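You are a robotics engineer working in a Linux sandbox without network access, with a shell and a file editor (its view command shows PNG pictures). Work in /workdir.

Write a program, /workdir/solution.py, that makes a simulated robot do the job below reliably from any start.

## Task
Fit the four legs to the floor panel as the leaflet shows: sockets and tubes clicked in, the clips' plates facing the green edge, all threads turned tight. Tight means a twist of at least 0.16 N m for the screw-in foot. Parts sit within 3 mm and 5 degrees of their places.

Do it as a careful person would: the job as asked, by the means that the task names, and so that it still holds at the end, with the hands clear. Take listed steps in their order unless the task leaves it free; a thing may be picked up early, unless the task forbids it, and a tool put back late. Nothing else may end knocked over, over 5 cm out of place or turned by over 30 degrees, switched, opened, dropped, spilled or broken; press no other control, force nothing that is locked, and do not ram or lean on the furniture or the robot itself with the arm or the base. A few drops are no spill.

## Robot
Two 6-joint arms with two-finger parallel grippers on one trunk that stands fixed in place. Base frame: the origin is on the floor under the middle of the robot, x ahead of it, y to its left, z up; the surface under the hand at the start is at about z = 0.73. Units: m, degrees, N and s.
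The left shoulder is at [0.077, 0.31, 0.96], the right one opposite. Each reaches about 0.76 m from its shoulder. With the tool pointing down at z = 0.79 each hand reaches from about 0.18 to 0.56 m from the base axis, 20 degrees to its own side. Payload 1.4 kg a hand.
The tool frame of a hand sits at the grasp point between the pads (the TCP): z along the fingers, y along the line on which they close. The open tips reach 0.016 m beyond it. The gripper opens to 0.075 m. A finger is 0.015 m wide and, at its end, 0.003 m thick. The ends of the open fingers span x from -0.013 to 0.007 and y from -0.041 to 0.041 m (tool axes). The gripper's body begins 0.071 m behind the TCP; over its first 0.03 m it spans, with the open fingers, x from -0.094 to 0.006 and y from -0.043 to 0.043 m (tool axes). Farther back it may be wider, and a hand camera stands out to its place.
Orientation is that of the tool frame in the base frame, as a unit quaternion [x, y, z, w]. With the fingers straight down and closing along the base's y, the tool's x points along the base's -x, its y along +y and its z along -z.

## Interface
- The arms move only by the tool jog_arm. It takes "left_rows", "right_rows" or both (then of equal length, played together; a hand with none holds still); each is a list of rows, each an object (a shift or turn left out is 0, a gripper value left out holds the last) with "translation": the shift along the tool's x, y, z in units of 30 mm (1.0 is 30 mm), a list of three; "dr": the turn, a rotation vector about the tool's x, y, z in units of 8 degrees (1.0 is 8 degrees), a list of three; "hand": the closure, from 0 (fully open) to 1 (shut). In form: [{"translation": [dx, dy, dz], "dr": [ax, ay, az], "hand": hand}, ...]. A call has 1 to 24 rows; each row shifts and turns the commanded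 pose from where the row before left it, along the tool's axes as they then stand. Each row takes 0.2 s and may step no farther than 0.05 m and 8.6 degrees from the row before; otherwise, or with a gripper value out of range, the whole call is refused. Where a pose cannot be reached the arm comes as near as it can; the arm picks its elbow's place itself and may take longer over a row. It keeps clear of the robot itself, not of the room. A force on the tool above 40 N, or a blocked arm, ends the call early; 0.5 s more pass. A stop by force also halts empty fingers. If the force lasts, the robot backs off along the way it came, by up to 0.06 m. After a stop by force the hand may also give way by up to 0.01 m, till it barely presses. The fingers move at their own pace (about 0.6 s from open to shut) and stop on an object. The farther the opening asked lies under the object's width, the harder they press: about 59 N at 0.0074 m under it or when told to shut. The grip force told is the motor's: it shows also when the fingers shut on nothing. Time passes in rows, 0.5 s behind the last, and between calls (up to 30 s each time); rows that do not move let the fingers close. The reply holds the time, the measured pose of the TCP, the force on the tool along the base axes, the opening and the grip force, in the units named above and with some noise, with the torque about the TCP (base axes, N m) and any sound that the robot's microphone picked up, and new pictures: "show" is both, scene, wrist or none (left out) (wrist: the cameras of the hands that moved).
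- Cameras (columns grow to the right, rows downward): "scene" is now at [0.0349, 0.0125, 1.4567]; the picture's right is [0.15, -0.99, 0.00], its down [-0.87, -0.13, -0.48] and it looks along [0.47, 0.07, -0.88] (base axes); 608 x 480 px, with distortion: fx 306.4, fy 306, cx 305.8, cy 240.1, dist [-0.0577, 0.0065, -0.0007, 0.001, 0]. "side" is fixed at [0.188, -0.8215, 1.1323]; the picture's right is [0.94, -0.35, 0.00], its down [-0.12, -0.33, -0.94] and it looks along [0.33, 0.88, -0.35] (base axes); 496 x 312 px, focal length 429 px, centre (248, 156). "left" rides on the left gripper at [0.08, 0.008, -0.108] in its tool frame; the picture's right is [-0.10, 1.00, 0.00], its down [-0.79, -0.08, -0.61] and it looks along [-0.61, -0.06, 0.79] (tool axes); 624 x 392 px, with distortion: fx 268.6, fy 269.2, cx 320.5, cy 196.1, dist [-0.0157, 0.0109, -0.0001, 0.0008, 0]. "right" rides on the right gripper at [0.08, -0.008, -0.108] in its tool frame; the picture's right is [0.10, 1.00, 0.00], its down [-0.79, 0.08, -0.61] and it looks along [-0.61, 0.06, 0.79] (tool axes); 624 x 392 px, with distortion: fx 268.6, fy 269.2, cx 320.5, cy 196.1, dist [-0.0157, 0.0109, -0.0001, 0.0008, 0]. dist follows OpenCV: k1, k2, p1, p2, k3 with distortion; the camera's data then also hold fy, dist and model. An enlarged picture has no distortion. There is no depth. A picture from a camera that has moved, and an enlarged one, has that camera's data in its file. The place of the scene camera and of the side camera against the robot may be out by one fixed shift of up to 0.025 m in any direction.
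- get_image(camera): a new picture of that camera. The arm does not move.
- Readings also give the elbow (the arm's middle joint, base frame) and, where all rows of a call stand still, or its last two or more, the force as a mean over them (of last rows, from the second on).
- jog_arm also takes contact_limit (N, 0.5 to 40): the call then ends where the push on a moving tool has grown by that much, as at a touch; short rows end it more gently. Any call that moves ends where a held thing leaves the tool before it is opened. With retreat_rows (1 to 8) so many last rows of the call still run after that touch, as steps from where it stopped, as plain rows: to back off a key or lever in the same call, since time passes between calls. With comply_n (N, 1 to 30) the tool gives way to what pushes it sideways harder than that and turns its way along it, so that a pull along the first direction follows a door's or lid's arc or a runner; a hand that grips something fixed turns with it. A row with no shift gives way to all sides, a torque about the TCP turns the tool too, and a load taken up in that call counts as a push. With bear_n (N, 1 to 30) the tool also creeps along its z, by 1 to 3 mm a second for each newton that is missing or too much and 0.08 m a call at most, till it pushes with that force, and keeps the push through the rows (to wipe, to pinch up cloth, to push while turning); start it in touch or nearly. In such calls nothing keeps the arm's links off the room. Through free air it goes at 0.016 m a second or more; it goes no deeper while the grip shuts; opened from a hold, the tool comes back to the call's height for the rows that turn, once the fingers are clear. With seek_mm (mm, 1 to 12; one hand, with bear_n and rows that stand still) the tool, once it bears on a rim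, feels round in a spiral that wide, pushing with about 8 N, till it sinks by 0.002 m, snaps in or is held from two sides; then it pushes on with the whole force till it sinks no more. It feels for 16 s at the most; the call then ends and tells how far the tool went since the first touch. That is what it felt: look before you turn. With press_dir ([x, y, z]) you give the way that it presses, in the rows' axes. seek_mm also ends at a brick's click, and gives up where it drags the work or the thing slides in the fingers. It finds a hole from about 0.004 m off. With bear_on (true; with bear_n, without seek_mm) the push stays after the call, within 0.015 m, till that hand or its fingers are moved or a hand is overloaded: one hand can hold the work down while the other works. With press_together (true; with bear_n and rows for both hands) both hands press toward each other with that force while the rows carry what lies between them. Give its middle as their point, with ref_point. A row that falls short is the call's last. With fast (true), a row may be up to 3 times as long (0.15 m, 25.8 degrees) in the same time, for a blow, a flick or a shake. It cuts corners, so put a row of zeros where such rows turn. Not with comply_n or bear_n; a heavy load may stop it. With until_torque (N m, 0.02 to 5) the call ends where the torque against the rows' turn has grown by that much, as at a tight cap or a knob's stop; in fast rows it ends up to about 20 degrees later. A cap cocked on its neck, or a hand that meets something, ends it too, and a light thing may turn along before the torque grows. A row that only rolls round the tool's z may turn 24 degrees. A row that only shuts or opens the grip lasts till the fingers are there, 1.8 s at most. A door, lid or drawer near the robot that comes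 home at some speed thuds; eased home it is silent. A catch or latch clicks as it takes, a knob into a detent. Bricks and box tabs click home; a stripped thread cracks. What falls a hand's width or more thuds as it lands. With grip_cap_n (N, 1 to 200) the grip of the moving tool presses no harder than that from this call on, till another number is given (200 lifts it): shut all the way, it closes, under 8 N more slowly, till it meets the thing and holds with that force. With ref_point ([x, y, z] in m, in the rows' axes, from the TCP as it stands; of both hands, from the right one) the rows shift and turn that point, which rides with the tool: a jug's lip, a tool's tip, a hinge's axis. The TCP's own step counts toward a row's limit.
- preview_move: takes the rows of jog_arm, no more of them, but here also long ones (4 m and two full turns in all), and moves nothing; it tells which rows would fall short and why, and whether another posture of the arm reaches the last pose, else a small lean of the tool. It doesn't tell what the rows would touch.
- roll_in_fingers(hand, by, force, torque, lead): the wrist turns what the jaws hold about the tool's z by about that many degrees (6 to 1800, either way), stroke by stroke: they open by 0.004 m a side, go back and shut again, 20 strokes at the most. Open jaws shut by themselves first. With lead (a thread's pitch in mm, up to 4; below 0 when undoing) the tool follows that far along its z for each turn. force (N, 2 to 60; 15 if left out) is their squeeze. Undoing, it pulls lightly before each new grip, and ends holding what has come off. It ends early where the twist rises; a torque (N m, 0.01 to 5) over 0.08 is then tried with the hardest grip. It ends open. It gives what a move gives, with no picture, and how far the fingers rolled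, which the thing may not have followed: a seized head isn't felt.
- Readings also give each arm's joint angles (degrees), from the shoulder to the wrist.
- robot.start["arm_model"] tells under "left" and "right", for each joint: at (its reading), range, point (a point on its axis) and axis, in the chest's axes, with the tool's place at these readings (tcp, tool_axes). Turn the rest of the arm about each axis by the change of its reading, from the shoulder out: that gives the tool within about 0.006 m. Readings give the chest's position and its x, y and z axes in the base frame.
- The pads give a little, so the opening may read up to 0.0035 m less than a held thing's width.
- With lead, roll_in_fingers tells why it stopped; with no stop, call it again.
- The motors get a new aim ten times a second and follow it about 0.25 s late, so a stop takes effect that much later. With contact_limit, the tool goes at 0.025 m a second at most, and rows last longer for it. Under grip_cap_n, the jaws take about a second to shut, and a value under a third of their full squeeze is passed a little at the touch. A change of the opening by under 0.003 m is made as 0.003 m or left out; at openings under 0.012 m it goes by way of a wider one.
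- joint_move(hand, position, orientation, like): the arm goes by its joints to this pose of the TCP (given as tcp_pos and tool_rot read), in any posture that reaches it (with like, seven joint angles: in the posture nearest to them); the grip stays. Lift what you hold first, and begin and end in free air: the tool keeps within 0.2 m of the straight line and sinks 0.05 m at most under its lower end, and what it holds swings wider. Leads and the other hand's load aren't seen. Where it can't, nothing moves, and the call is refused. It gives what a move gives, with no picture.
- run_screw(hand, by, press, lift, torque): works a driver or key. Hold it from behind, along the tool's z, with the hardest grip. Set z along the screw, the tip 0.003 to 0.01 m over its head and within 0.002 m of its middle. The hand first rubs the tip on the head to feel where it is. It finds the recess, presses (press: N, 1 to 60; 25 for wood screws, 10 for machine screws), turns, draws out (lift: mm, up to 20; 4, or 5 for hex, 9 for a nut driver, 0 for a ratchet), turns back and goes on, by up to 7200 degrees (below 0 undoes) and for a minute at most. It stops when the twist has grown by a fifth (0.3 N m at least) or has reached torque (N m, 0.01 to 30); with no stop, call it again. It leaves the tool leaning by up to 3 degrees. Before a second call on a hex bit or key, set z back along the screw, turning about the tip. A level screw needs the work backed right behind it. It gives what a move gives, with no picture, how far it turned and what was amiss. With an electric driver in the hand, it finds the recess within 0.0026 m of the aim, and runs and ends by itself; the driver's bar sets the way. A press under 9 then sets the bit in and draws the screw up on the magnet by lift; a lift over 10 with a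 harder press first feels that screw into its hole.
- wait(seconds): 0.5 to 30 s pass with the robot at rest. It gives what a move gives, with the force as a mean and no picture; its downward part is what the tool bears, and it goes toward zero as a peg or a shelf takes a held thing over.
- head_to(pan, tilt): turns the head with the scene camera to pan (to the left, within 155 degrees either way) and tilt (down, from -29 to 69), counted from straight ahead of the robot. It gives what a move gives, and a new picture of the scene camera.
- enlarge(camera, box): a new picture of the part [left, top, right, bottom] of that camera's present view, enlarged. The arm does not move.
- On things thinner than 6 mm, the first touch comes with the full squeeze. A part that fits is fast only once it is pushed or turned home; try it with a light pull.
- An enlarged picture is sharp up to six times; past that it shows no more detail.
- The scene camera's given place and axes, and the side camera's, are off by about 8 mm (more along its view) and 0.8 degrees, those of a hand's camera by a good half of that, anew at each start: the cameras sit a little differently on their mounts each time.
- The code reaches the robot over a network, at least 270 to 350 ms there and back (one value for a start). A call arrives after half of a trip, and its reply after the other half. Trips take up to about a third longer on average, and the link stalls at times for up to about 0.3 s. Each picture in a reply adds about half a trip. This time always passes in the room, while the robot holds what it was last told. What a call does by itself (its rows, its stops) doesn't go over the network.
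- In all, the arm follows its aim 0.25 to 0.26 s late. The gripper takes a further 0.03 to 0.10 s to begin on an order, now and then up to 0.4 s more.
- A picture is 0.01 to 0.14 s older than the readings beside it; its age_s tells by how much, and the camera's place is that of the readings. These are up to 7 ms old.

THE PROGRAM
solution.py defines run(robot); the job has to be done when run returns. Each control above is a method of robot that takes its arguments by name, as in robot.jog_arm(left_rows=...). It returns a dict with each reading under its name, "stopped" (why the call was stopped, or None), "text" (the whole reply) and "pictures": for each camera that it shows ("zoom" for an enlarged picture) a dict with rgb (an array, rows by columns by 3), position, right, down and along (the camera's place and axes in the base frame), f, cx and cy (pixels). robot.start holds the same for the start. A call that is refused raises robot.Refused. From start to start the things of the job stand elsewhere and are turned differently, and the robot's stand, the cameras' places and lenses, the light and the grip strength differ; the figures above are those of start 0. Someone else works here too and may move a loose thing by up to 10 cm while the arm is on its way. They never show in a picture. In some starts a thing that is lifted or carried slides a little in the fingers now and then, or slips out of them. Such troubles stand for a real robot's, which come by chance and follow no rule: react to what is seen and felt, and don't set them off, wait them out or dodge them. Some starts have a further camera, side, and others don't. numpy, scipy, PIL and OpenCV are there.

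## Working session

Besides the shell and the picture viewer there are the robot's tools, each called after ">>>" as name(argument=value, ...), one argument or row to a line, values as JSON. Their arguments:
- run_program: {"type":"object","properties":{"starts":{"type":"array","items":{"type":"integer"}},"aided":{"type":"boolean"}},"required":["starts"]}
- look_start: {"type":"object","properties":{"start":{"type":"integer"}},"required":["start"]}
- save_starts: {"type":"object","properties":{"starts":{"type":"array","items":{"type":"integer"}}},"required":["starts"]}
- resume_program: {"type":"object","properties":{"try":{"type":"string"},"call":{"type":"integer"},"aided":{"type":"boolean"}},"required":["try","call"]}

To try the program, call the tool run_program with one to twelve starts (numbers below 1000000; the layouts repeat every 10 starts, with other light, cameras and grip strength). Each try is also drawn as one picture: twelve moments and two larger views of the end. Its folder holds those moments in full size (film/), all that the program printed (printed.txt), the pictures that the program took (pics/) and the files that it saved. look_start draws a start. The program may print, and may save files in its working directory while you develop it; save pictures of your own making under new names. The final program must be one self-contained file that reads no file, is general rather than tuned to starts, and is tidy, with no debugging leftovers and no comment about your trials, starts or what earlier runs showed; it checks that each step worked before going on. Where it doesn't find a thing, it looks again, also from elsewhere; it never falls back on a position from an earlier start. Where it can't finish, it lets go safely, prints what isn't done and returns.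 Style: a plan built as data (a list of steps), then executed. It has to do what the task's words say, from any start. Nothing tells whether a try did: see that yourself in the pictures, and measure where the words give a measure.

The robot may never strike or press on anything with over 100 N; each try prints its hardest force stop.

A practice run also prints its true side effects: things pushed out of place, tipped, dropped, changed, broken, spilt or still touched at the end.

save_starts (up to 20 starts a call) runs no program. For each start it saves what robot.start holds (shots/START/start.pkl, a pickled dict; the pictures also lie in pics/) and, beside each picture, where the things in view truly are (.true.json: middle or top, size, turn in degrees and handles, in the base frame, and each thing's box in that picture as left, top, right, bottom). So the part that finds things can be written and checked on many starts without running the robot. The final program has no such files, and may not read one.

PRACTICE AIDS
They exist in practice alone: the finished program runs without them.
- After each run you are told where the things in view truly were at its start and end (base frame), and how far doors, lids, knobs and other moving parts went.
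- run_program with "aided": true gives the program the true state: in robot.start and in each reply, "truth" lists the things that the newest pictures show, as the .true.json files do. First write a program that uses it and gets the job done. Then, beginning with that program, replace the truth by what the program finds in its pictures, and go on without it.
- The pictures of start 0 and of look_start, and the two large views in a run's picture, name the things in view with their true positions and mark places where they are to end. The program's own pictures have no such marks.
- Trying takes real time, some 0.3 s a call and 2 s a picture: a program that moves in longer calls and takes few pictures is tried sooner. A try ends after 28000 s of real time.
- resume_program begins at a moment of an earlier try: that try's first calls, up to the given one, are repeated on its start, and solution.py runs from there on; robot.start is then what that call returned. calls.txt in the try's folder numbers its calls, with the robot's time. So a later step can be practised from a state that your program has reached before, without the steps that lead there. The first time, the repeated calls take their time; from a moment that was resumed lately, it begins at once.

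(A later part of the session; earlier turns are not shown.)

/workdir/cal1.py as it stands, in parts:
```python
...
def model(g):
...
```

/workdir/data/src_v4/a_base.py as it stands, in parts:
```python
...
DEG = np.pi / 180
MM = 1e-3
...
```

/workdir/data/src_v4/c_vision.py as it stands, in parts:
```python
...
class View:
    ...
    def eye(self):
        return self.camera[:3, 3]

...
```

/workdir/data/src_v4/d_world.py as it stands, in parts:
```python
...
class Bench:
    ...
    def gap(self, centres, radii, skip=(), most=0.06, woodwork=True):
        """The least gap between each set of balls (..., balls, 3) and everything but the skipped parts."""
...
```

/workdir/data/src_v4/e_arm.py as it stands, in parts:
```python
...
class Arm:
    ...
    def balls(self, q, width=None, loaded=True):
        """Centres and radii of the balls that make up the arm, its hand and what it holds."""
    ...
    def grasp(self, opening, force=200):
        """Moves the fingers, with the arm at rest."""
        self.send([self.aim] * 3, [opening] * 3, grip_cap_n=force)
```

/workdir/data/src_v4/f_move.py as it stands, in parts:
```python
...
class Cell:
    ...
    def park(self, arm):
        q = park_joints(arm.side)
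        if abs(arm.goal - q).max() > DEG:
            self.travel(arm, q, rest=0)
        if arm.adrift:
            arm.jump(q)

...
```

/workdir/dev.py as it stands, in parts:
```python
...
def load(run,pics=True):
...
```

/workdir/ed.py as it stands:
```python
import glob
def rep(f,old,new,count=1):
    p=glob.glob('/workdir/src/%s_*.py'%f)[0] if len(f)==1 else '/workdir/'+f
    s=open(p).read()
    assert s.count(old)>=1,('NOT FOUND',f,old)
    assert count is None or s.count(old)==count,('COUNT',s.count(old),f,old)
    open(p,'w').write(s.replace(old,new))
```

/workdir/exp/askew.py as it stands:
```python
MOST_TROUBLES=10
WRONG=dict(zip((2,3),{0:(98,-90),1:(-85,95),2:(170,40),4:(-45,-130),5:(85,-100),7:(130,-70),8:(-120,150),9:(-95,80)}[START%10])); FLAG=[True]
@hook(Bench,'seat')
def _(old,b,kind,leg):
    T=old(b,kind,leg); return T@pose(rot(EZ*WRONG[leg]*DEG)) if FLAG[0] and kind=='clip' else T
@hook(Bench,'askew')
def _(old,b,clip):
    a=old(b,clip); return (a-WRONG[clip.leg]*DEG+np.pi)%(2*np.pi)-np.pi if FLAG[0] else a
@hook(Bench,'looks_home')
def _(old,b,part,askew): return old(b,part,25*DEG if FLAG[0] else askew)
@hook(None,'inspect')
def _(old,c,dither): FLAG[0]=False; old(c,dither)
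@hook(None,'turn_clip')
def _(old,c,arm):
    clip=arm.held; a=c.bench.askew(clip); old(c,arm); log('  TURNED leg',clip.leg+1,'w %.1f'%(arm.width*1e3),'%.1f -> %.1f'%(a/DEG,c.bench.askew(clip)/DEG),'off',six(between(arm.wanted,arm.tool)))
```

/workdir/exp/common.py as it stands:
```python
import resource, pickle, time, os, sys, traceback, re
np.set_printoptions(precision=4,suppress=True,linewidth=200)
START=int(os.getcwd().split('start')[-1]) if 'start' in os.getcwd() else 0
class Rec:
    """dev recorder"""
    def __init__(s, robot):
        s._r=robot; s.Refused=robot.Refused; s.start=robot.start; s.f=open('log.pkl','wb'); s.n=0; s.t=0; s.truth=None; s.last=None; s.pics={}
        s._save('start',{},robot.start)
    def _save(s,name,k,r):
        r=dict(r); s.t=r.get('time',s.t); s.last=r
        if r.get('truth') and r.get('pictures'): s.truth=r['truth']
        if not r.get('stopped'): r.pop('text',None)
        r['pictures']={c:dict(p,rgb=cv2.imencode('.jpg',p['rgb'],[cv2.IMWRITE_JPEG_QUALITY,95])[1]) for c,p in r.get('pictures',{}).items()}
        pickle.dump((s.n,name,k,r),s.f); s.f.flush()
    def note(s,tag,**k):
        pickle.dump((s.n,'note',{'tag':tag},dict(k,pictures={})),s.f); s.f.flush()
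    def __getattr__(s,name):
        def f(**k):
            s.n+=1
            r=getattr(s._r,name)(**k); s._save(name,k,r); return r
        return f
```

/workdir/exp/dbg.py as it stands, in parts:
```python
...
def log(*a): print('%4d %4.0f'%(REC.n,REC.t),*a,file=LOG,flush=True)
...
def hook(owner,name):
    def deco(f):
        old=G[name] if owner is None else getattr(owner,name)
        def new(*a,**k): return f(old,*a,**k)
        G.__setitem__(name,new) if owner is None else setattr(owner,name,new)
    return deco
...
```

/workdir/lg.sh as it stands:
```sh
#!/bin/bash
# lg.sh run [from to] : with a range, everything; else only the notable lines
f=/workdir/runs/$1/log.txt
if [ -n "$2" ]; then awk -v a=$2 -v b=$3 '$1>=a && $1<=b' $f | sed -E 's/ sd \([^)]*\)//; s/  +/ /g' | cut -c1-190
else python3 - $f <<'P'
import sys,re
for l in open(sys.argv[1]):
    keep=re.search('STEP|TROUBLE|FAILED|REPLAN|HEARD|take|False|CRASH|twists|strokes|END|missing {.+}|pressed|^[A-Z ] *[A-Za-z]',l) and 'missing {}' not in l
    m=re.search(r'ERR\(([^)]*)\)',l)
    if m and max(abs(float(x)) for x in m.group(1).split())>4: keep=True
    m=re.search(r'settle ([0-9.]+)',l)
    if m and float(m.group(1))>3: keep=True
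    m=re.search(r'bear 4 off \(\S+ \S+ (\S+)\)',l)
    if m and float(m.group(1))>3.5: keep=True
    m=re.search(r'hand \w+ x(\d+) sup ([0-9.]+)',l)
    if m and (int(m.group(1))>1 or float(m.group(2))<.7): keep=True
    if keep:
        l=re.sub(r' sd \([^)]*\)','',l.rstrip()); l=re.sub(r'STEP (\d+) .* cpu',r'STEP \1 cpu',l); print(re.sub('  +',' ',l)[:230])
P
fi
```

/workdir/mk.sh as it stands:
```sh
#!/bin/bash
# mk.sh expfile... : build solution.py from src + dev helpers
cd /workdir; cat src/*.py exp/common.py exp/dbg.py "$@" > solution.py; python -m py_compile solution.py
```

```bash
cd /workdir && cp data/solution_v4.py solution.py; for s in 80 81 82 84 85 87 88 89; do echo "== $s"; awk '/park the hands/{f=1} f' runs/034_start$s/log.txt | grep -E "take|shut|TURNED|TROUBLE|seated clip" | sed -E 's/  +/ /g' | cut -c1-140 | head -34; done
```

```text
== 80
 832 1761 seated clip (-61.6 102.0) 0.80 (0.9 -1.2 -1.0|-0.8 -0.5 -77.5)
 832 1761 seated clip (-66.0 -98.0) 0.82 (0.0 0.7 -1.3|-0.6 0.6 98.3)
 832 1761 take clip (-65.1 -104.6 790.8) t1 right h14 lean 60
 840 1796 shut w 0.0396 off (-1.0 -0.3 -0.3|-0.1 -0.1 -0.1)
 841 1801 TURNED leg 3 w 39.3 96.6 -> 15.5 off (-2.9 1.0 -0.5|-0.1 -0.3 -0.0)
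 844 1807 take clip (-73.8 -100.3 792.0) t0 right h12 lean 60
 852 1825 shut w 0.003 off (-1.0 -0.5 -0.2|0.2 -0.3 -0.3)
 853 1827 TURNED leg 3 w 3.0 19.6 -> -0.0 off (-0.4 -1.4 -1.5|0.3 -0.0 -0.4)
 856 1832 take clip (-63.1 107.6 790.9) t1 left h14 lean 60
 865 1855 shut w 0.0396 off (-0.9 -0.2 0.4|-0.0 -0.3 0.3)
 866 1860 TURNED leg 4 w 39.6 -74.7 -> -0.0 off (-2.5 0.7 1.2|-0.1 -0.5 0.1)
 883 1877 seated clip (-61.6 102.0) 0.92 (0.8 -0.0 0.3|0.5 0.6 1.4)
 883 1877 seated clip (-66.0 -97.9) 0.95 (0.3 0.9 -0.1|0.2 0.9 -0.7)
== 81
 895 1898 seated clip (-63.7 100.0) 0.74 (0.0 1.9 -0.2|0.5 -0.6 95.2)
 895 1898 seated clip (-65.7 -100.0) 0.92 (0.1 -0.7 -0.5|0.9 0.4 -49.1)
 895 1898 take clip (-70.4 -95.1 791.6) t1 right h12 lean 60
 902 1928 shut w 0.003 off (0.1 0.3 0.2|0.1 -0.2 0.0)
 903 1932 TURNED leg 3 w 3.0 -46.7 -> 0.0 off (-0.5 -1.1 -2.2|0.5 -0.2 -0.1)
 906 1937 take clip (-63.6 94.3 791.7) t1 left h14 lean 60
 915 1960 shut w 0.0406 off (-1.6 0.4 0.5|-0.2 -0.1 0.2)
 916 1965 TURNED leg 4 w 40.6 98.4 -> 23.6 off (-0.8 -0.8 -0.1|0.2 -0.1 -0.2)
 919 1970 take clip (-69.7 97.6 792.0) t0 left h12 lean 60
 925 1983 shut w 0.003 off (-2.0 1.1 -0.6|-0.0 -0.1 0.1)
 926 1986 TURNED leg 4 w 3.0 28.2 -> 0.0 off (-0.4 1.2 -2.0|-0.0 0.2 -0.4)
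 943 2002 seated clip (-65.0 98.1) 0.84 (0.4 -0.7 -0.2|0.4 0.7 0.4)
 943 2002 seated clip (-65.6 -101.9) 0.84 (0.5 0.3 -0.2|-0.1 0.7 -1.7)
== 82
 960 2002 seated clip (-63.0 100.9) 0.88 (-0.0 1.1 -0.2|-0.6 0.4 40.4)
 960 2002 seated clip (-66.5 -99.1) 0.62 (0.2 0.9 -0.8|-0.1 -0.0 152.8)
 960 2002 take clip (-59.7 -101.7 791.2) t0 right h12 lean 60
 969 2034 shut w 0.0 off (-1.1 0.9 -0.8|-0.1 -0.5 -0.0)
 969 2034 TROUBLE Trouble('the fingers have not shut on the clip as they should') check_width < take < take_on_leg < slide_on < f < execute
 984 2050 seated clip (-63.1 101.0) 0.87 (-0.0 1.1 -0.3|-0.5 0.5 40.4)
 984 2050 seated clip (-66.6 -98.9) 0.64 (0.2 1.0 -1.6|1.7 -0.3 159.2)
 984 2050 take clip (-59.3 -100.8 790.2) t1 right h12 lean 60
 992 2080 shut w 0.0031 off (-0.3 0.1 -0.1|-0.1 -0.3 -0.1)
 994 2088 TURNED leg 3 w 3.1 159.6 -> 39.9 off (-0.5 0.6 0.5|-0.2 -0.6 0.2)
 997 2093 take clip (-72.5 -103.8 792.0) t0 right h12 lean -15
1004 2109 shut w 0.0031 off (-0.7 -2.4 -0.1|0.1 -0.0 0.1)
1005 2112 TURNED leg 3 w 3.1 40.2 -> -0.0 off (-0.3 1.5 1.7|-0.4 0.3 -0.2)
1008 2118 take clip (-68.9 97.2 791.8) t1 left h12 lean 60
1020 2145 shut w 0.0031 off (1.5 -1.4 -1.0|-0.1 0.1 -0.1)
1021 2149 TURNED leg 4 w 3.1 37.9 -> -0.0 off (1.6 1.4 -2.8|0.0 -0.3 -0.5)
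1036 2164 seated clip (-63.1 101.0) 0.86 (0.9 -0.5 0.1|0.6 0.5 1.5)
1036 2164 seated clip (-66.6 -99.0) 0.95 (0.3 -0.0 -0.1|0.1 0.6 -0.1)
== 84
 880 1819 seated clip (-62.9 100.9) 0.60 (-0.1 0.3 -1.7|-0.8 -0.4 -129.1)
 880 1819 seated clip (-65.1 -99.1) 0.88 (0.5 -0.4 -0.2|0.8 0.9 -44.6)
 880 1819 take clip (-69.7 -94.4 792.0) t1 right h14 lean -40
 887 1848 shut w 0.0398 off (0.8 0.2 -0.0|-0.2 0.1 -0.5)
 888 1852 TURNED leg 3 w 39.8 -44.8 -> 0.0 off (-0.2 0.2 0.3|-0.0 0.1 -0.0)
 891 1857 take clip (-57.7 107.3 790.2) t1 left h14 lean -32
 902 1886 shut w 0.041 off (-0.1 0.5 0.4|-0.4 0.0 -0.2)
 904 1893 TURNED leg 4 w 41.0 -129.1 -> -27.4 off (1.9 -0.7 1.0|0.1 0.2 -0.0)
 907 1898 take clip (-69.0 104.5 792.0) t0 left h12 lean -15
 909 1905 TROUBLE Trouble('the left arm stopped: stopped in row 8 (left hand): the held thing left the tool; the commanded pose is now the m
 956 1933 TROUBLE Trouble('the panel is not to be made out') survey < execute
 999 1960 TROUBLE Trouble('the panel is not to be made out') survey < execute
1042 1988 TROUBLE Trouble('the panel is not to be made out') survey < execute
1085 2015 TROUBLE Trouble('the panel is not to be made out') survey < execute
1128 2042 TROUBLE Trouble('the panel is not to be made out') survey < execute
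1171 2070 TROUBLE Trouble('the panel is not to be made out') survey < execute
== 85
 815 1729 seated clip (-63.1 100.6) 0.51 (-0.0 -0.2 -0.8|-0.1 0.0 -97.5)
 815 1729 seated clip (-65.0 -99.4) 0.75 (0.3 1.4 -1.4|0.5 -0.9 85.3)
 815 1729 take clip (-65.4 -105.6 790.5) t1 right h14 lean -32
 823 1764 shut w 0.0403 off (0.3 0.8 0.5|0.2 -0.0 0.1)
 824 1767 TURNED leg 3 w 40.3 85.3 -> 46.5 off (-1.8 1.7 -1.0|-0.4 -0.4 -0.2)
 827 1772 take clip (-69.9 -104.8 792.0) t0 right h12 lean -15
 828 1777 TROUBLE Trouble('the right arm stopped: stopped in row 19 (right hand): the held thing left the tool; the commanded pose is now th
 875 1804 TROUBLE Trouble('the panel is not to be made out') survey < execute
 918 1830 TROUBLE Trouble('the panel is not to be made out') survey < execute
 961 1856 TROUBLE Trouble('the panel is not to be made out') survey < execute
1004 1882 TROUBLE Trouble('the panel is not to be made out') survey < execute
1047 1908 TROUBLE Trouble('the panel is not to be made out') survey < execute
1090 1934 TROUBLE Trouble('the panel is not to be made out') survey < execute
== 87
1114 2326 seated clip (-65.1 100.5) 0.75 (-0.0 -1.5 -1.2|0.7 0.5 -89.9)
1114 2326 seated clip (-68.3 -99.5) 0.69 (0.2 -0.5 -0.5|1.3 -0.5 124.5)
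1114 2326 take clip (-63.8 -106.3 791.3) t1 right h12 lean 55
1124 2357 shut w 0.003 off (-1.2 -1.0 0.0|0.1 -0.2 -0.2)
1125 2360 TURNED leg 3 w 3.0 126.3 -> 99.0 off (-0.6 0.5 0.2|-0.1 -0.4 -0.2)
1128 2366 take clip (-67.7 -106.9 792.0) t0 right h14 lean -32
1137 2387 shut w 0.0398 off (0.2 -0.9 -0.3|0.2 0.0 0.2)
1138 2392 TURNED leg 3 w 39.8 99.0 -> 27.7 off (2.2 1.1 -0.3|-0.2 1.1 -0.4)
1141 2396 take clip (-74.8 -102.9 792.0) t0 right h12 lean -15
1143 2404 TROUBLE Trouble('the right arm stopped: stopped in row 9 (right hand): the held thing left the tool; the commanded pose is now the
1187 2434 TROUBLE Trouble('the panel is not to be made out') survey < execute
1227 2464 TROUBLE Trouble('the panel is not to be made out') survey < execute
1267 2493 TROUBLE Trouble('the panel is not to be made out') survey < execute
1307 2522 TROUBLE Trouble('the panel is not to be made out') survey < execute
1347 2551 TROUBLE Trouble('the panel is not to be made out') survey < execute
1387 2580 TROUBLE Trouble('the panel is not to be made out') survey < execute
== 88
 879 1862 seated clip (-66.2 99.6) 0.81 (-0.1 0.4 -1.5|1.5 -0.3 145.6)
 879 1862 seated clip (-67.5 -100.3) 0.83 (-0.2 -1.0 -1.0|-0.9 -0.4 -120.5)
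 879 1862 take clip (-63.7 -94.8 790.9) t1 right h14 lean 60
 888 1892 shut w 0.04 off (-1.1 0.2 -0.0|0.0 -0.2 -0.2)
 890 1899 TURNED leg 3 w 40.0 -123.5 -> -27.9 off (-2.4 -0.7 -2.3|0.2 -0.6 0.4)
 893 1904 take clip (-74.1 -97.1 792.0) t0 right h12 lean 60
 901 1919 shut w 0.0033 off (-0.1 -0.2 -0.6|-0.2 -0.1 0.0)
 902 1922 TURNED leg 3 w 3.1 -26.0 -> -0.0 off (-0.2 -1.8 -1.9|0.2 -0.4 -0.1)
 905 1927 take clip (-60.9 95.6 790.4) t1 left h12 lean -15
 918 1959 shut w 0.0031 off (-0.5 -1.0 -0.5|0.2 0.0 0.1)
 919 1962 TURNED leg 4 w 3.1 146.2 -> 114.7 off (0.5 0.3 -0.2|-0.2 0.2 -0.5)
 922 1968 take clip (-63.5 93.0 792.0) t0 left h14 lean 60
 930 1987 shut w 0.04 off (1.3 -0.6 -0.5|0.1 0.3 0.1)
 931 1993 TURNED leg 4 w 40.0 119.0 -> 31.8 off (-0.5 0.0 -0.6|0.0 -0.0 -0.2)
 934 1998 take clip (-72.8 96.2 792.0) t0 left h12 lean 60
 941 2012 shut w 0.0033 off (0.3 -0.1 -0.4|0.1 0.1 -0.1)
 942 2014 TURNED leg 4 w 3.1 28.9 -> -0.0 off (0.6 1.7 -2.2|-0.3 -0.0 -0.3)
 959 2030 seated clip (-66.3 99.9) 0.95 (0.6 -0.6 -0.3|0.3 0.6 1.5)
 959 2030 seated clip (-67.9 -100.1) 0.93 (0.6 0.7 -0.6|-0.2 0.8 -0.5)
== 89
 842 1772 seated clip (-66.4 100.0) 0.88 (0.7 0.5 0.9|-0.4 -0.1 79.1)
 842 1772 seated clip (-64.9 -100.0) 0.85 (0.2 -1.8 -1.0|-0.4 -0.3 -104.4)
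 842 1772 take clip (-62.9 -94.6 791.0) t0 right h14 lean 60
 845 1795 take clip (-64.4 -94.0 792.6) t0 right h14 lean 60
 852 1807 shut w 0.04 off (-2.7 0.2 0.2|-0.0 -0.2 0.0)
 853 1812 TURNED leg 3 w 40.0 -106.2 -> -31.4 off (-1.2 0.6 0.5|-0.2 -0.3 0.6)
 856 1818 take clip (-72.5 -96.1 792.0) t0 left h12 lean -15
 869 1852 shut w 0.003 off (-0.4 -1.0 1.8|0.1 -0.1 0.0)
 870 1855 TURNED leg 3 w 3.0 -25.9 -> 0.0 off (0.6 -0.4 -0.4|0.1 0.1 0.1)
 873 1860 take clip (-67.3 93.4 792.9) t0 left h14 lean -40
 882 1883 shut w 0.0396 off (0.4 -0.0 0.0|0.0 0.0 0.1)
 883 1889 TURNED leg 4 w 39.6 79.1 -> 0.0 off (2.5 -0.2 -1.5|-0.2 0.6 -0.0)
 900 1904 seated clip (-66.4 99.9) 0.95 (0.9 -0.2 0.2|0.4 0.8 5.1)
 900 1904 seated clip (-64.8 -100.1) 0.93 (0.2 -0.2 -0.7|0.1 0.7 -0.2)
 900 1904 take clip (-72.7 98.9 792.3) t1 left h12 lean -20
 909 1935 shut w 0.0028 off (-0.2 0.2 1.0|0.0 0.2 0.0)
 910 1937 TURNED leg 4 w 2.8 4.4 -> 0.0 off (0.0 0.9 -1.7|-0.4 -0.1 -0.1)
 927 1954 seated clip (-66.4 99.9) 0.91 (0.5 1.0 0.9|0.2 0.6 0.5)
 927 1954 seated clip (-64.8 -100.1) 0.93 (0.2 -0.2 -0.7|0.1 0.8 -0.2)
```

```bash
cd /workdir && python - <<'E'
from dev import *
for run,a,b,side in (('034_start85',824,830,'right'),('034_start84',904,910,'left'),('034_start87',1138,1144,'right')):
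    print(run)
    for n,nm,k,r in load(run,False):
        if a<=n<=b and nm=='jog_arm':
            rows=k.get(side+'_rows'); print(n,len(rows),'asked open %.0f'%(75*(1-rows[-1]['hand'])),'width',r[side+'_width'],'grip',r[side+'_gripper_force'],r[side+'_tcp_pos'],r[side+'_wrist_force'],str(r.get('stopped'))[:60])
E
./lg.sh 034_start81 | grep -B8 -A8 TROUBLE | cut -c1-200; ./lg.sh 034_start87 | grep -B4 -A7 "does not get tight" | cut -c1-700
```

```text
034_start85
824 12 asked open 0 width 0.0403 grip 58.6 [0.3606, -0.0835, 0.8051] [-6.5, -5.8, 0.3] None
825 3 asked open 0 width 0.0403 grip 59.0 [0.3602, -0.0828, 0.8052] [-0.2, 1.3, 0.3] None
826 3 asked open 55 width 0.0552 grip 0.0 [0.3601, -0.0827, 0.8053] [3.0, 3.4, -1.0] None
827 3 asked open 55 width 0.0552 grip 0.0 [0.3621, -0.0743, 0.8159] [-4.8, -6.8, 0.6] None
828 19 asked open 13 width 0.0127 grip 0.0 [0.3851, -0.08, 1.052] [-0.4, 0.4, -0.1] stopped in row 19 (right hand): the held thing left the tool
829 3 asked open 13 width 0.0127 grip 0.1 [0.3851, -0.08, 1.0523] [2.3, 1.3, 1.6] None
830 10 asked open 13 width 0.0127 grip 0.0 [0.3653, -0.0942, 1.0947] [-0.8, 0.2, -3.3] None
034_start84
904 14 asked open 0 width 0.041 grip 50.7 [0.3628, 0.1571, 0.8006] [-5.2, 2.8, 1.7] None
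905 3 asked open 0 width 0.041 grip 50.4 [0.363, 0.1572, 0.8009] [4.3, -3.0, -0.5] None
906 3 asked open 56 width 0.0558 grip 0.0 [0.3629, 0.1572, 0.8009] [4.3, -2.3, 0.6] None
907 2 asked open 56 width 0.0558 grip 0.1 [0.365, 0.1535, 0.8036] [-5.6, 5.3, 0.7] None
908 18 asked open 13 width 0.0386 grip 50.5 [0.4149, 0.1658, 1.0053] [6.9, -3.5, -8.1] None
909 18 asked open 13 width 0.0129 grip 0.1 [0.4305, 0.2024, 0.9322] [0.2, -0.5, 3.1] stopped in row 8 (left hand): the held thing left the tool; 
910 3 asked open 13 width 0.0129 grip 0.1 [0.4312, 0.2022, 0.9329] [3.1, -1.0, 0.4] None
034_start87
1138 20 asked open 0 width 0.0398 grip 58.0 [0.4053, -0.1917, 0.8052] [-6.8, -2.9, 2.7] None
1139 3 asked open 0 width 0.0398 grip 58.1 [0.4053, -0.1911, 0.8057] [-2.7, -1.9, -1.1] None
1140 3 asked open 55 width 0.0548 grip 0.0 [0.4054, -0.191, 0.8057] [0.2, 0.0, 0.2] None
1141 2 asked open 55 width 0.0548 grip 0.0 [0.4071, -0.1883, 0.8083] [-6.1, -5.1, 0.7] None
1142 19 asked open 13 width 0.037 grip 58.0 [0.4218, -0.1951, 1.0049] [7.4, 2.2, -8.0] None
1143 19 asked open 13 width 0.0125 grip 0.1 [0.4512, -0.2406, 0.9203] [-2.2, 1.0, 2.6] stopped in row 9 (right hand): the held thing left the tool;
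1144 3 asked open 13 width 0.0125 grip 0.1 [0.4515, -0.2398, 0.9207] [-0.3, 1.1, 0.1] None
 230 456 hand tube x2 sup 0.92/83 o0.92 c0.85 moved (0.0 -0.1 -0.1|-0.0 0.1 0.1) w 0.031 ERR(-1.4 -1.6 -1.1) tilt 0.9/4
 230 456 fix r FAILED x3 0.30/21 0.42/17 surprise (-6.5 3.6 2.3|0.6 -1.2 -0.4) panel (0.6 -1.7) 0.8
 233 462 bear 4 off (1.7 2.2 16.2) turn 1.1 F [-8.1, -8.0, 11.1]
 236 467 hand tube x2 sup 0.92/82 o0.92 c0.85 moved (0.1 0.1 -0.1|0.1 0.2 -0.2) w 0.031 ERR(-1.9 0.5 -0.2) tilt 0.8/2
 236 467 fix r FAILED x3 0.00/0 0.00/0 surprise (5.4 1.5 -1.4|-1.0 -2.3 -0.0) panel (2.4 -1.5) 1.0
 243 476 hand tube x2 sup 0.83/81 o0.81 c0.81 moved (1.0 -0.2 -1.0|0.1 1.2 -0.2) w 0.031 ERR(-3.4 -0.0 -1.0) tilt 1.5/3
 243 476 fix r FAILED x3 0.50/34 0.32/23 surprise (2.3 0.7 -0.8|0.3 0.4 -0.4) panel (-0.2 -1.5) 0.2
 250 489 bear 4 off (-0.4 -0.1 16.0) turn 2.2 F [-7.7, -7.2, 8.6]
 251 492 TROUBLE Trouble('the hand has no room for that grasp') best < hover < insert < carry_out < bring < click_in < f < execute
 255 497 hand tube x2 sup 0.95/81 o0.97 c0.85 moved (-1.1 -0.0 1.0|-0.3 -1.9 1.0) w 0.031 ERR(-0.6 0.4 0.6) tilt 2.5/5
 257 503 hand tube x51 sup 0.80/82 o0.78 c0.78 moved (0.3 0.0 -0.4|-0.0 -0.5 0.2) w 0.031 ERR(-0.3 2.5 2.1) tilt 1.9/2
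 279 531 STEP 7 cpu 36 rss 293
 279 531 take tube (-93.1 289.8 800.3) t0 left h77 lean 30
 288 563 hand tube x2 sup 0.95/109 o0.97 c0.87 moved (0.7 -0.2 -0.5|-0.5 -0.3 0.3) w 0.031 ERR(2.3 1.3 0.4) tilt 0.9/1
 293 570 hand tube x2 sup 0.93/108 o0.91 c0.91 moved (0.1 0.0 -0.2|0.0 -0.1 -0.0) w 0.031 ERR(0.6 -0.3 1.4) tilt 0.8/1
 307 595 pressed tube to 26 clicked True firmest 44
 310 601 STEP 8 cpu 37 rss 293
 552 1140 STEP 13 cpu 30 rss 286
 552 1140 take foot (89.2 -444.6 757.5) t1 right h9 lean 40
 580 1198 strokes left lean 45 90
 787 1624 twists 45:6 105:9 135:20 138:14 198:9 225:5 285:2 315:-2 375:15 378:8 405:4 465:5 494:2 555:5 585:-4 645:8 675:11 735:6 765:5 825:5 855:11 915:19 918:13 945:12 965:14 975:14 985:7 995:12 1005:8 1015:10 1025:-7 1035:3 104
 787 1624 TROUBLE Trouble('the foot on leg 2 does not get tight') screw_in < f < execute
 803 1639 STEP 13 cpu 40 rss 318
 803 1639 strokes left lean 45 90
 897 1838 twists 889:11 949:0 965:6 975:12 979:-3 989:4 999:10 1009:13 1019:4 1029:15 1032:7 1042:14 1052:5 1062:2 1069:6 1079:8 1089:10 1099:5 1109:3 1119:7 1129:6 1139:6 1149:8 1159:-8 1169:8 1179:11 1189:11 1199:14 1209:4 1219:
 897 1838 STEP 14 cpu 41 rss 318
 897 1838 take foot (-165.6 -215.4 757.5) t2 right h9 lean 0
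 921 1885 strokes right lean 0 120
 998 2073 twists 59:9 119:8 179:10 239:8 299:8 359:8 419:9 479:8 539:8 599:5 660:10 720:9 780:10 840:5 900:8 960:10 970:11 980:6 990:7 1000:10 1010:3 1020:5 1030:5 1040:8 1050:8 1060:13 1070:25 1073:27 1076:28 1079:29 1082:36 1085
```

```bash
cd /workdir && grep twists runs/034_start87/log.txt | sed -n 2,3p | cut -c1-2500; echo; ./lg.sh 034_start87 575 592;  ./lg.sh 034_start87 786 810; echo; ./lg.sh 034_start81 205 258; cat fy.py
```

```text
 787 1624   twists 45:6 105:9 135:20 138:14 198:9 225:5 285:2 315:-2 375:15 378:8 405:4 465:5 494:2 555:5 585:-4 645:8 675:11 735:6 765:5 825:5 855:11 915:19 918:13 945:12 965:14 975:14 985:7 995:12 1005:8 1015:10 1025:-7 1035:3 1045:17 1048:15 1051:14 1061:10 1071:11 1081:12 1091:12 1101:12 1110:9 1120:3 1124:8 1134:17 1137:13 1147:11 1157:22 1160:19 1163:24 1166:15 1169:12 1179:13 1189:7 1199:10 1209:6 1215:7 1225:7 1235:7 1245:17 1248:15 1251:15 1254:19 1257:12 1267:18 1270:10 1280:19 1283:16 1286:12 1296:18 1299:11 1305:0 1315:9 1325:16 1328:17 1331:23 1334:19 1337:21 1340:19 1343:17 1346:22 1349:16 1352:17 1355:14 1365:10 1375:20 1378:8 1388:10 1395:15 1398:3 1408:16 1411:5 1421:15 1424:16 1427:20 1430:24 1433:17 1436:24 1439:21 1442:16 1445:32 1448:25 1451:14 1461:18 1464:16 1467:20 1470:26 1473:13 1483:23 1485:3 1495:22 1498:17 1501:12 1511:10 1521:21 1524:18 1527:21 1530:27 1533:16 1536:22 1539:24 1542:22 1545:9 1555:9 1565:22 1568:13 1575:16 1578:16 1581:10 1591:14 1601:15 1604:23 1607:15 1610:12 1620:10 1630:22 1633:9 1643:21 1646:14 1656:5 1665:-1
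 897 1838   twists 889:11 949:0 965:6 975:12 979:-3 989:4 999:10 1009:13 1019:4 1029:15 1032:7 1042:14 1052:5 1062:2 1069:6 1079:8 1089:10 1099:5 1109:3 1119:7 1129:6 1139:6 1149:8 1159:-8 1169:8 1179:11 1189:11 1199:14 1209:4 1219:4 1229:2 1239:0 1249:5 1259:8 1269:-1 1279:7 1289:4 1299:5 1309:11 1319:1 1329:-2 1339:2 1349:14 1359:2 1369:7 1379:14 1389:7 1399:-4 1409:7 1419:22 1422:18 1425:20 1428:22 1429:12 1439:64 1442:52 1445:85

 576 1190 bear 4 off (-1.0 -2.6 -2.3) turn 0.7 F [3.0, 1.6, 9.8] 
 580 1198 strokes left lean 45 90
 584 1213 fix l OK x1 0.80/195 0.92/35 surprise (-0.5 2.9 -0.1|0.2 -0.2 0.2) panel (-0.2 -0.7) -0.2
 585 1213 sight foot True x1 sup 0.92/114 o0.92 c0.88 slide 0.0 moved (-1.7 1.1 1.2|0.0 -0.5 -0.0) ERR(-1.6 2.1 -0.5) tilt 0.5/0
 787 1624 twists 45:6 105:9 135:20 138:14 198:9 225:5 285:2 315:-2 375:15 378:8 405:4 465:5 494:2 555:5 585:-4 645:8 675:11 735:6 765:5 825:5 855:11 915:19 918:13 945:12 965:14 975:14 985:7 
 787 1624 TROUBLE Trouble('the foot on leg 2 does not get tight') screw_in < f < execute
 803 1639 head 0 58 0.81/599 0.93/102 panel (-1.2 -1.3) -1.1
 803 1639 seated foot (-64.2 100.0) -0.04 (-0.3 -0.1 -9.8|0.1 -0.1 0.0)
 803 1639 seated foot (-68.1 -100.0) -0.07 (-0.1 0.3 -9.8|-0.1 0.1 -0.0)
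 803 1639 seated foot (85.8 97.1) 0.79 (-0.1 0.1 -5.4|-0.2 -0.8 -0.0)
 803 1639 seated foot (81.9 -102.9) 0.86 (-0.6 0.1 -7.7|-0.2 -0.9 -0.0)
 803 1639 seated clip (-64.2 100.0) 0.85 (0.3 -0.6 -0.1|0.3 0.2 1.1)
 803 1639 seated clip (-68.1 -100.0) 0.78 (-0.1 -0.4 -1.7|1.2 0.7 -1.8)
 803 1639 found f0.86 f0.83
 803 1639 missing {}
 803 1639 STEP 13 screw in the foot of leg 2 till it is tight cpu 40 rss 318
 803 1639 strokes left lean 45 90
 805 1660 fix l OK x1 0.80/208 0.95/37 surprise (-0.7 1.7 -0.4|0.1 -0.1 0.2) panel (-0.8 -1.2) -1.1
 806 1660 sight foot True x1 sup 0.90/107 o0.90 c0.85 slide 0.0 moved (-0.7 0.4 0.3|0.2 0.3 0.0) ERR(-0.6 0.6 -0.8) tilt 0.4/0

 208 421 settle 1.4 in 5 q3 66
 210 425 bear 4 off (3.9 3.3 17.0) turn 2.0 F [-5.6, -1.1, 10.1] 
 211 428 bear 0 off (0.8 -2.7 4.6) turn 0.9 F [1.4, 2.5, -2.7] 
 213 430 hand tube x2 sup 0.88/82 o0.90 c0.78 moved (0.5 -0.2 -0.6|-0.1 0.5 0.2) w 0.031 ERR(-2.3 -0.3 -2.2) tilt 0.7/3
 213 430 fix r FAILED x3 0.00/13 0.67/7 surprise (-3.9 3.6 6.3|1.3 0.0 -0.4) panel (3.1 -1.7) 1.0
 217 437 settle 0.2 in 3 q3 55
 219 438 hand tube x2 sup 0.86/83 o0.85 c0.81 moved (-0.2 -0.0 0.2|-0.0 -0.0 0.1) w 0.031 ERR(-2.0 -0.4 -0.2) tilt 0.8/4
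 219 438 fix r FAILED x3 0.29/22 0.38/19 surprise (-1.3 0.6 0.6|0.9 -1.0 0.1) panel (-1.5 -1.5) 0.4
 219 438 settle 0.1 in 0 q3 55
 221 443 bear 4 off (2.2 1.4 17.3) turn 2.5 F [-7.5, -8.9, 7.7] 
 222 446 bear 0 off (-1.5 1.1 5.6) turn 0.8 F [1.2, 2.6, -2.6] 
 224 448 hand tube x2 sup 0.93/82 o0.93 c0.85 moved (0.0 0.1 -0.0|0.0 -0.1 -0.1) w 0.031 ERR(-0.8 -0.3 0.6) tilt 1.0/3
 224 448 fix r FAILED x3 0.00/0 0.00/0 surprise (-4.0 -12.4 0.6|-0.5 -0.4 0.1) panel (3.1 -0.5) 1.1
 228 455 settle 0.8 in 3 q3 54
 230 456 hand tube x2 sup 0.92/83 o0.92 c0.85 moved (0.0 -0.1 -0.1|-0.0 0.1 0.1) w 0.031 ERR(-1.4 -1.6 -1.1) tilt 0.9/4
 230 456 fix r FAILED x3 0.30/21 0.42/17 surprise (-6.5 3.6 2.3|0.6 -1.2 -0.4) panel (0.6 -1.7) 0.8
 231 458 settle 0.6 in 1 q3 54
 233 462 bear 4 off (1.7 2.2 16.2) turn 1.1 F [-8.1, -8.0, 11.1] 
 234 465 bear 0 off (0.5 -0.9 -0.7) turn 0.7 F [1.7, 3.7, -3.5] 
 236 467 hand tube x2 sup 0.92/82 o0.92 c0.85 moved (0.1 0.1 -0.1|0.1 0.2 -0.2) w 0.031 ERR(-1.9 0.5 -0.2) tilt 0.8/2
 236 467 fix r FAILED x3 0.00/0 0.00/0 surprise (5.4 1.5 -1.4|-1.0 -2.3 -0.0) panel (2.4 -1.5) 1.0
 241 475 settle 0.5 in 4 q3 55
 243 476 hand tube x2 sup 0.83/81 o0.81 c0.81 moved (1.0 -0.2 -1.0|0.1 1.2 -0.2) w 0.031 ERR(-3.4 -0.0 -1.0) tilt 1.5/3
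 243 476 fix r FAILED x3 0.50/34 0.32/23 surprise (2.3 0.7 -0.8|0.3 0.4 -0.4) panel (-0.2 -1.5) 0.2
 248 485 settle 0.3 in 5 q3 57
 250 489 bear 4 off (-0.4 -0.1 16.0) turn 2.2 F [-7.7, -7.2, 8.6] 
 251 492 bear 0 off (-1.7 0.6 5.5) turn 1.0 F [1.9, 1.9, -4.1] 
 251 492 TROUBLE Trouble('the hand has no room for that grasp') best < hover < insert < carry_out < bring < click_in < f < execute
 255 497 hand tube x2 sup 0.95/81 o0.97 c0.85 moved (-1.1 -0.0 1.0|-0.3 -1.9 1.0) w 0.031 ERR(-0.6 0.4 0.6) tilt 2.5/5
 257 503 hand tube x51 sup 0.80/82 o0.78 c0.78 moved (0.3 0.0 -0.4|-0.0 -0.5 0.2) w 0.031 ERR(-0.3 2.5 2.1) tilt 1.9/2
 257 503 fix r OK x1 0.91/96 0.00/0 surprise (0.8 -3.3 -1.2|-0.5 0.3 0.2) panel (2.8 -1.4) 1.0
from dev import *
import glob
for d in sorted(sum((glob.glob('runs/%s_start*'%r) for r in sys.argv[1:]),[])):
    run=d.split('/')[1]; s=int(run.split('start')[1])%10; O=np.array([PANELS[s][0]-.001,PANELS[s][1],0])
    try: L=load(run,False)
    except Exception as e: print(run,'-'); continue
    out=[]
    for x,y in ((85,-100),(85,100),(-65,-100),(-65,100)):
        first=last=None
        for n,nm,k,r in L:
            if r.get('truth') and r.get('pictures'):
                near=lambda name:[t for t in r['truth'] if name in t['name'] and np.hypot(*((np.array(t['centre'])-O)[:2]*1e3-[x,y]))<15]
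                ts=near('foot')
                if ts:
                    t=ts[0]
                    if .8615<t['centre'][2]<.8645: first=t
                    last=t
        if first and last: out.append('%4d z%s'%((first['yaw']-last['yaw']+180)%360-180,last.get('foot_top_z',last['centre'][2])))
    print(run,' | '.join(out))
print(last)
```

```bash
cd /workdir && for r in runs/02[4-7]_* runs/034_*; do grep -E "strokes|twists" $r/log.txt | awk -v r=${r#runs/} '/strokes/{s=$4" "$6" "$7} /twists/{split($NF,a,":"); printf "%s[%s]%s ", (n++?"":r" "), s, a[1]} END{print ""}'; done
```

```text
024_start40 [left 40 90]1090 [left 20 120]1090 [right 5 120]1097 [left 0 120]1097 
024_start41 [right 30 120]1084 [left 40 100]1122 [right 0 120]1091 [left 0 120]1091 
024_start42 [right 45 60]1103 [left 45 100]1092 [right 15 120]1090 [left 0 120]1100 
024_start43 [left 45 100]1247 [left 25 120]1096 [left 5 120]1110 [left 0 120]1094 
024_start45 [right 20 120]1091 [left 20 120]1083 [right 0 120]1098 [right 0 120]twists [right 0 120]twists [right 0 120]twists [left 0 120]1094 

024_start47 [right 30 120]1101 [left 45 90]1106 [right 0 120]1094 [right 10 120]1094 
024_start48 [right 40 95]1107 [left 30 100]1090 [right 0 120]twists [right 0 120]twists [right 0 120]twists [right 0 120]twists [right 0 120]twists [right 0 120]twists [right 0 120]twists [right 0 120]twists 
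025_start51 [right 30 120]1086 [left 35 90]1094 [right 0 120]1158 [right 0 120]twists [right 0 120]twists [left 0 120]1094 
025_start52 []twists [right 45 60]1083 [left 45 100]1115 [right 15 120]1084 [left 0 120]1097 
025_start54 [right 25 110]1086 [left 10 120]1098 [right 0 120]1094 [left 0 120]1095 
025_start55 [right 20 120]1090 [left 20 120]1091 [right 0 120]1097 [left 0 120]1094 
025_start56 [left 45 100]1314 [left 20 115]1088 [left 5 120]1104 [left 0 120]1101 
025_start57 [right 30 120]1091 [left 45 90]1102 [right 0 120]1097 [right 10 120]1097 
025_start58 [right 40 95]1092 [left 30 100]1096 [right 0 120]1097 [left 0 120]1097 
025_start59 [right 35 110]1103 [left 10 120]1114 [right 0 120]1110 [left 0 120]1114 
026_start60 [left 40 90]1090 [left 20 120]1094 [right 5 120]1101 [left 0 120]1094 
026_start63 [left 45 100]1097 [left 25 120]1093 [left 5 120]1094 [left 0 120]1097 
026_start64 [right 25 110]1088 [left 10 120]1095 [right 0 120]1091 [left 0 120]1097 
026_start65 [right 20 120]1091 [left 20 120]1091 [right 0 120]1100 [left 0 120]1158 
026_start66 [left 45 100]1649 [left 40 90]1174 [left 20 110]1109 [left 5 120]1110 [left 0 120]1098 
026_start67 [right 30 120]1107 [left 45 90]1104 [right 0 120]1097 [right 10 120]1097 
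026_start68 [right 40 95]1090 [left 30 100]1099 [right 0 120]1097 [left 0 120]1098 
026_start69 [right 35 110]1097 [left 10 120]1093 [right 0 120]1097 [left 0 120]1103 
027_start70 [left 40 90]1089 [left 20 120]1088 [left 5 120]1101 [left 0 120]1097 
027_start71 [right 30 120]1089 [left 40 100]1098 [right 0 120]1097 [left 0 120]1097 
027_start72 [right 45 60]1086 [left 45 100]1092 [right 10 110]1088 [left 0 120]1100 
027_start73 [left 45 100]1098 [left 25 120]1094 [left 5 120]1097 [left 0 120]1097 
027_start74 [right 25 110]1091 [left 10 120]1098 [right 0 120]1093 [left 0 120]1097 
027_start76 [left 45 100]1345 [left 20 110]1091 [left 5 120]1091 [left 0 120]1114 
027_start78 [right 40 95]1098 [left 30 100]1097 [right 5 120]1094 [left 0 120]1100 
027_start79 [right 35 110]1106 [left 10 120]1127 [right 0 120]1100 [left 0 120]1114 
034_start80 [left 40 90]1086 [left 20 120]1098 [right 5 120]1097 [left 0 120]1094 
034_start81 [right 30 120]1085 [left 40 100]1098 [right 0 120]1087 [left 0 120]1096 
034_start82 [right 45 60]1092 [left 45 100]1096 [right 10 110]1093 [left 0 120]1116 
034_start84 [right 25 110]1089 [left 10 120]1094 [right 0 120]1097 [left 0 120]1110 
034_start85 [right 20 120]1095 [left 20 120]1088 [right 0 120]1100 [left 0 120]1098 
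034_start87 [right 30 120]1091 [left 45 90]1665 [left 45 90]1445 [right 0 120]1097 [right 10 120]1114 
034_start88 []twists [right 40 95]1100 [left 30 100]1091 [right 5 120]1101 [left 0 120]1111 
034_start89 [right 35 110]1095 [left 10 120]1094 [right 0 120]1099 [left 0 120]1101 
```

```bash
cd /workdir && python fy.py 034 026 027 | cut -c1-200; ls runs/034_start81/dbg | awk -F_ '$1>=195 && $1<=246' | tr '\n' ' '; ./lg.sh 034_start81 185 208
```

```text
026_start60    2 z[0.834, 0.873] |    1 z[0.834, 0.873] |    1 z[0.834, 0.873] |    2 z[0.834, 0.873]
026_start63    1 z[0.834, 0.873] |    1 z[0.834, 0.873] |    1 z[0.834, 0.873] |    0 z[0.834, 0.873]
026_start64    1 z[0.834, 0.873] |    0 z[0.834, 0.873] |    0 z[0.834, 0.873] |    1 z[0.834, 0.873]
026_start65    1 z[0.834, 0.873] |    1 z[0.834, 0.873] |    1 z[0.834, 0.873] |   61 z[0.834, 0.873]
026_start66    1 z[0.834, 0.873] |   16 z[0.834, 0.873] |   16 z[0.834, 0.873] |    2 z[0.834, 0.873]
026_start67   16 z[0.834, 0.873] |    0 z[0.834, 0.873] |    0 z[0.834, 0.873] |    0 z[0.834, 0.873]
026_start68    1 z[0.834, 0.873] |    0 z[0.834, 0.873] |    1 z[0.834, 0.873] |    0 z[0.834, 0.873]
026_start69    3 z[0.834, 0.873] |    0 z[0.834, 0.873] |    1 z[0.834, 0.873] |    0 z[0.834, 0.873]
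027_start70    0 z[0.834, 0.873] |   -1 z[0.834, 0.873] |    0 z[0.834, 0.873] |    0 z[0.834, 0.873]
027_start71    0 z[0.834, 0.873] |    0 z[0.834, 0.873] |    0 z[0.834, 0.873] |    0 z[0.834, 0.873]
027_start72    0 z[0.834, 0.873] |   -1 z[0.834, 0.873] |    0 z[0.834, 0.873] |    1 z[0.834, 0.873]
027_start73    0 z[0.834, 0.873] |    0 z[0.834, 0.873] |    0 z[0.834, 0.873] |    0 z[0.834, 0.873]
027_start74    0 z[0.834, 0.873] |    0 z[0.834, 0.873] |    0 z[0.834, 0.873] |    0 z[0.834, 0.873]
027_start76    1 z[0.834, 0.873] |    1 z[0.834, 0.873] |    2 z[0.834, 0.873] |   16 z[0.834, 0.873]
027_start78    1 z[0.834, 0.873] |    0 z[0.834, 0.873] |    0 z[0.834, 0.873] |    1 z[0.834, 0.873]
027_start79    0 z[0.834, 0.873] |   35 z[0.834, 0.873] |    0 z[0.834, 0.873] |   15 z[0.834, 0.873]
034_start80    1 z[0.834, 0.873] |    1 z[0.834, 0.873] |    1 z[0.834, 0.873] |    1 z[0.834, 0.873]
034_start81    0 z[0.834, 0.873] |   -1 z[0.834, 0.873] |   -1 z[0.834, 0.873] |    0 z[0.834, 0.873]
034_start82    1 z[0.834, 0.873] |    1 z[0.834, 0.873] |    0 z[0.834, 0.873] |   15 z[0.834, 0.873]
034_start84    0 z[0.834, 0.873] |    0 z[0.834, 0.873] |    1 z[0.834, 0.873] |   16 z[0.834, 0.873]
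034_start85    0 z[0.834, 0.873] |    1 z[0.834, 0.873] |    0 z[0.834, 0.873] |    1 z[0.834, 0.873]
034_start87    1 z[0.834, 0.873] |  -15 z[0.834, 0.873] |    0 z[0.834, 0.873] |   15 z[0.834, 0.873]
034_start88    0 z[0.834, 0.873] |    0 z[0.834, 0.873] |    0 z[0.834, 0.873] |   15 z[0.834, 0.873]
034_start89   -1 z[0.834, 0.873] |    0 z[0.834, 0.873] |    0 z[0.834, 0.873] |    0 z[0.834, 0.873]
{'name': 'screw-in foot', 'centre': [0.359, 0.21, 0.854], 'size': [0.048, 0.048, 0.039], 'yaw': 45.0, 'tilt': 0, 'foot_top_z': [0.834, 0.873]}
0196_fix.jpg 0196_hand.jpg 0203_fix.jpg 0203_hand.jpg 0213_fix.jpg 0213_hand.jpg 0219_fix.jpg 0219_hand.jpg 0224_fix.jpg 0224_hand.jpg 0230_fix.jpg 0230_hand.jpg 0236_fix.jpg 0236_hand.jpg 0243_fix.jpg 0243_hand.jpg  186 377 STEP 7 click in the tube of leg 2 cpu 22 rss 266
 186 377 move cost 28 to leg
 186 377 take tube (9.2 -216.4 755.3) t90 right h62 lean 70
 188 386 fix r OK x1 0.94/148 0.90/19 surprise (2.1 2.9 0.2|0.4 -0.6 0.2) panel (0.4 0.0) 0.0
 189 386 sight tube True x2 sup 0.86/129 o0.84 c0.88 slide 0.0 moved (0.4 -0.1 -0.1|-0.8 0.2 -0.9) ERR(-0.4 -0.5 0.2) tilt 89.4/90
 192 392 shut w 0.031 off (1.0 0.3 0.4|-0.4 0.4 -0.4)
 196 403 hand tube x2 sup 0.86/83 o0.83 c0.85 moved (1.5 0.3 1.9|0.3 1.7 -0.8) w 0.031 ERR(1.6 -2.4 0.5) tilt 2.8/1
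 196 403 fix r OK x2 0.59/30 0.75/18 surprise (-2.5 0.8 -0.3|-0.1 -0.1 0.2) panel (-0.3 -1.2) -0.3
 201 411 settle 1.5 in 4 q3 64
 203 412 hand tube x2 sup 0.90/81 o0.90 c0.85 moved (-0.5 -0.0 0.4|-0.1 -0.4 0.3) w 0.031 ERR(1.5 -1.3 1.8) tilt 0.9/2
 203 412 fix r OK x3 0.56/37 0.35/24 surprise (1.4 2.3 -1.8|-1.0 2.4 1.6) panel (2.8 -1.4) 1.0
 208 421 settle 1.4 in 5 q3 66
```

```bash
cd /workdir && python - <<'E'
from ed import rep
rep('f','''        if abs(q - arm.goal).max() > 20 * DEG:
            arm.model.local = np.eye(4)
        if opening is not None and opening < arm.width - 0.01 and self.bench.gap(*arm.balls(arm.q, opening)) > 0.01:
            arm.grasp(opening)
''','''        narrowing = 0.0 if opening is None else arm.width - opening
        if narrowing > 2 * MM and self.bench.gap(*arm.balls(arm.q, opening)) < 6 * MM:
            self.park(arm)                          # first away from what the fingers might shut on
        if narrowing > 0.01:
            arm.grasp(opening)
        if abs(q - arm.goal).max() > 20 * DEG:
            arm.model.local = np.eye(4)
''')
rep('g','''    count = int(np.append((room[0] > 2 * DEG) & (room[1] > 0) & (gap > 2 * MM), False).argmin())
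''','''    can_leave = room[1 if grasp.width < 0.02 else -1] > 0       # from the plate, the fingers are clear sooner
    count = int(np.append((room[0] > 2 * DEG) & can_leave & (gap > 2 * MM), False).argmin())
''')
E
(python cover2.py 0124 > /tmp/c1.txt 2>&1 & python cover2.py 5789 > /tmp/c2.txt 2>&1; wait); cat /tmp/c1.txt /tmp/c2.txt; cat dry2.py | head -60
```

```text
24
shut fingers to foot {-48: (6, np.float64(21.3)), -40: (6, np.float64(18.4)), -32: (6, np.float64(11.8)), 60: (6, np.float64(3.5))}
0 rp rp rp rp rp rp p p p p p p p p p p p r pp r r r r pr pr pr | pprp prp rp rp rp r p p p p p p p p p p p p p p rp rp rp rp prp prp |  0.1s each
1 prp prp rp rp rp rp r p p p p p p p p p p p p p r r rp rp pr ppr | pr pr pr r r r p p p p p p p p p p p p p r pp rp rp rp prp rp |  0.1s each
2 rp rp p p p p p p p p p p p p p p p p p r r r r pp pp pp | pp pp pp pp r r r p p p p p p p p p p p p p p p p p pp pp |  0.1s each
4 pprp prp prp rr rp pp pp pp p p p p p p p p p p p p rp rp prp prp prrp pprp | prrp prp rp rp rp rp p p p p p p p p p p p p p p rp rp rp prp prp prp |  0.2s each
24
shut fingers to foot {-48: (6, np.float64(21.3)), -40: (6, np.float64(18.4)), -32: (6, np.float64(11.8)), 60: (6, np.float64(3.5))}
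5 prr prr prr rr rp pp pp r p p p p p p p p p p p p rp rp rp rp prp prrp | prp prp rp rp rp rp p p p p p p p p p p p p p p pp rp rp prp prp prp |  0.2s each
7 prp prp rp rp rp rp r p p p p p p p p p p p p p r rp rp rp pprp pprp | pr pr pr r r r p p p p p p p p p p p p p pp rp rp rp rp rp rp |  0.2s each
8 rp prp rp rp rp pp r p p p p p p p p p p p p p r r r pr pr pr | pr pr pr rp r r p p p p p p p p p p p p p r pp rp rp rp prp prp |  0.1s each
9 rrp prp prp prp rp p p p p p p p p p p p p p p p p rp prp prp prp pprp | prp prp rp rp rp rp p p p p p p p p p p p p p p rp rp rp rp prp prp |  0.2s each
import sys; args=sys.argv[1:]; sys.argv=['dry.py','0','0']+[a for a in args if a=='-v']
exec(open('dry.py').read().split("if __name__")[0])
import collections
MOST_TRIES=4
for spec in args:
    if spec=='-v': continue
    x,y,*seeds=map(float,spec.split(',')); 
    for seed in map(int,seeds):
        PANELS={k:(x,y) for k in range(10)}
        t=time.time(); c,left=go(seed)
        print(x,y,seed,'FAIL step %d'%left[0] if left else 'ok','takes',c.takes,'%.0fs'%(time.time()-t),dict(collections.Counter(c.troubles)) or '',flush=True)
```

```bash
cd /workdir && timeout 400 python dry2.py .476,.11,1,2 .426,.06,3,4 2>&1 | tail -5; sed -i 's/^WRONG=.*/WRONG=dict(zip((2,3),{0:(-60,110),1:(45,-100),2:(60,-75),3:(98,11),4:(-45,-130),5:(85,-100),6:(-100,60),7:(130,-70),8:(70,90),9:(150,-45)}[START%10])); FLAG=[True]/' exp/askew.py && cat >> exp/askew.py <<'E'
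@hook(Cell,'travel')
def _(old,c,arm,q,opening=None,**k):
    if opening is not None and arm.width-opening>2*MM:
        g=c.bench.gap(*arm.balls(arm.q,opening))
        if g<.01: log('  NARROW gap %.1f'%(g*1e3),'%.0f -> %.0f'%(arm.width*1e3,opening*1e3))
    old(c,arm,q,opening,**k)
E
./mk.sh exp/askew.py
```

```text
0.476 0.11 1 ok takes 19 7s 
0.476 0.11 2 ok takes 17 9s 
0.426 0.06 3 ok takes 17 8s 
0.426 0.06 4 ok takes 17 10s 
```

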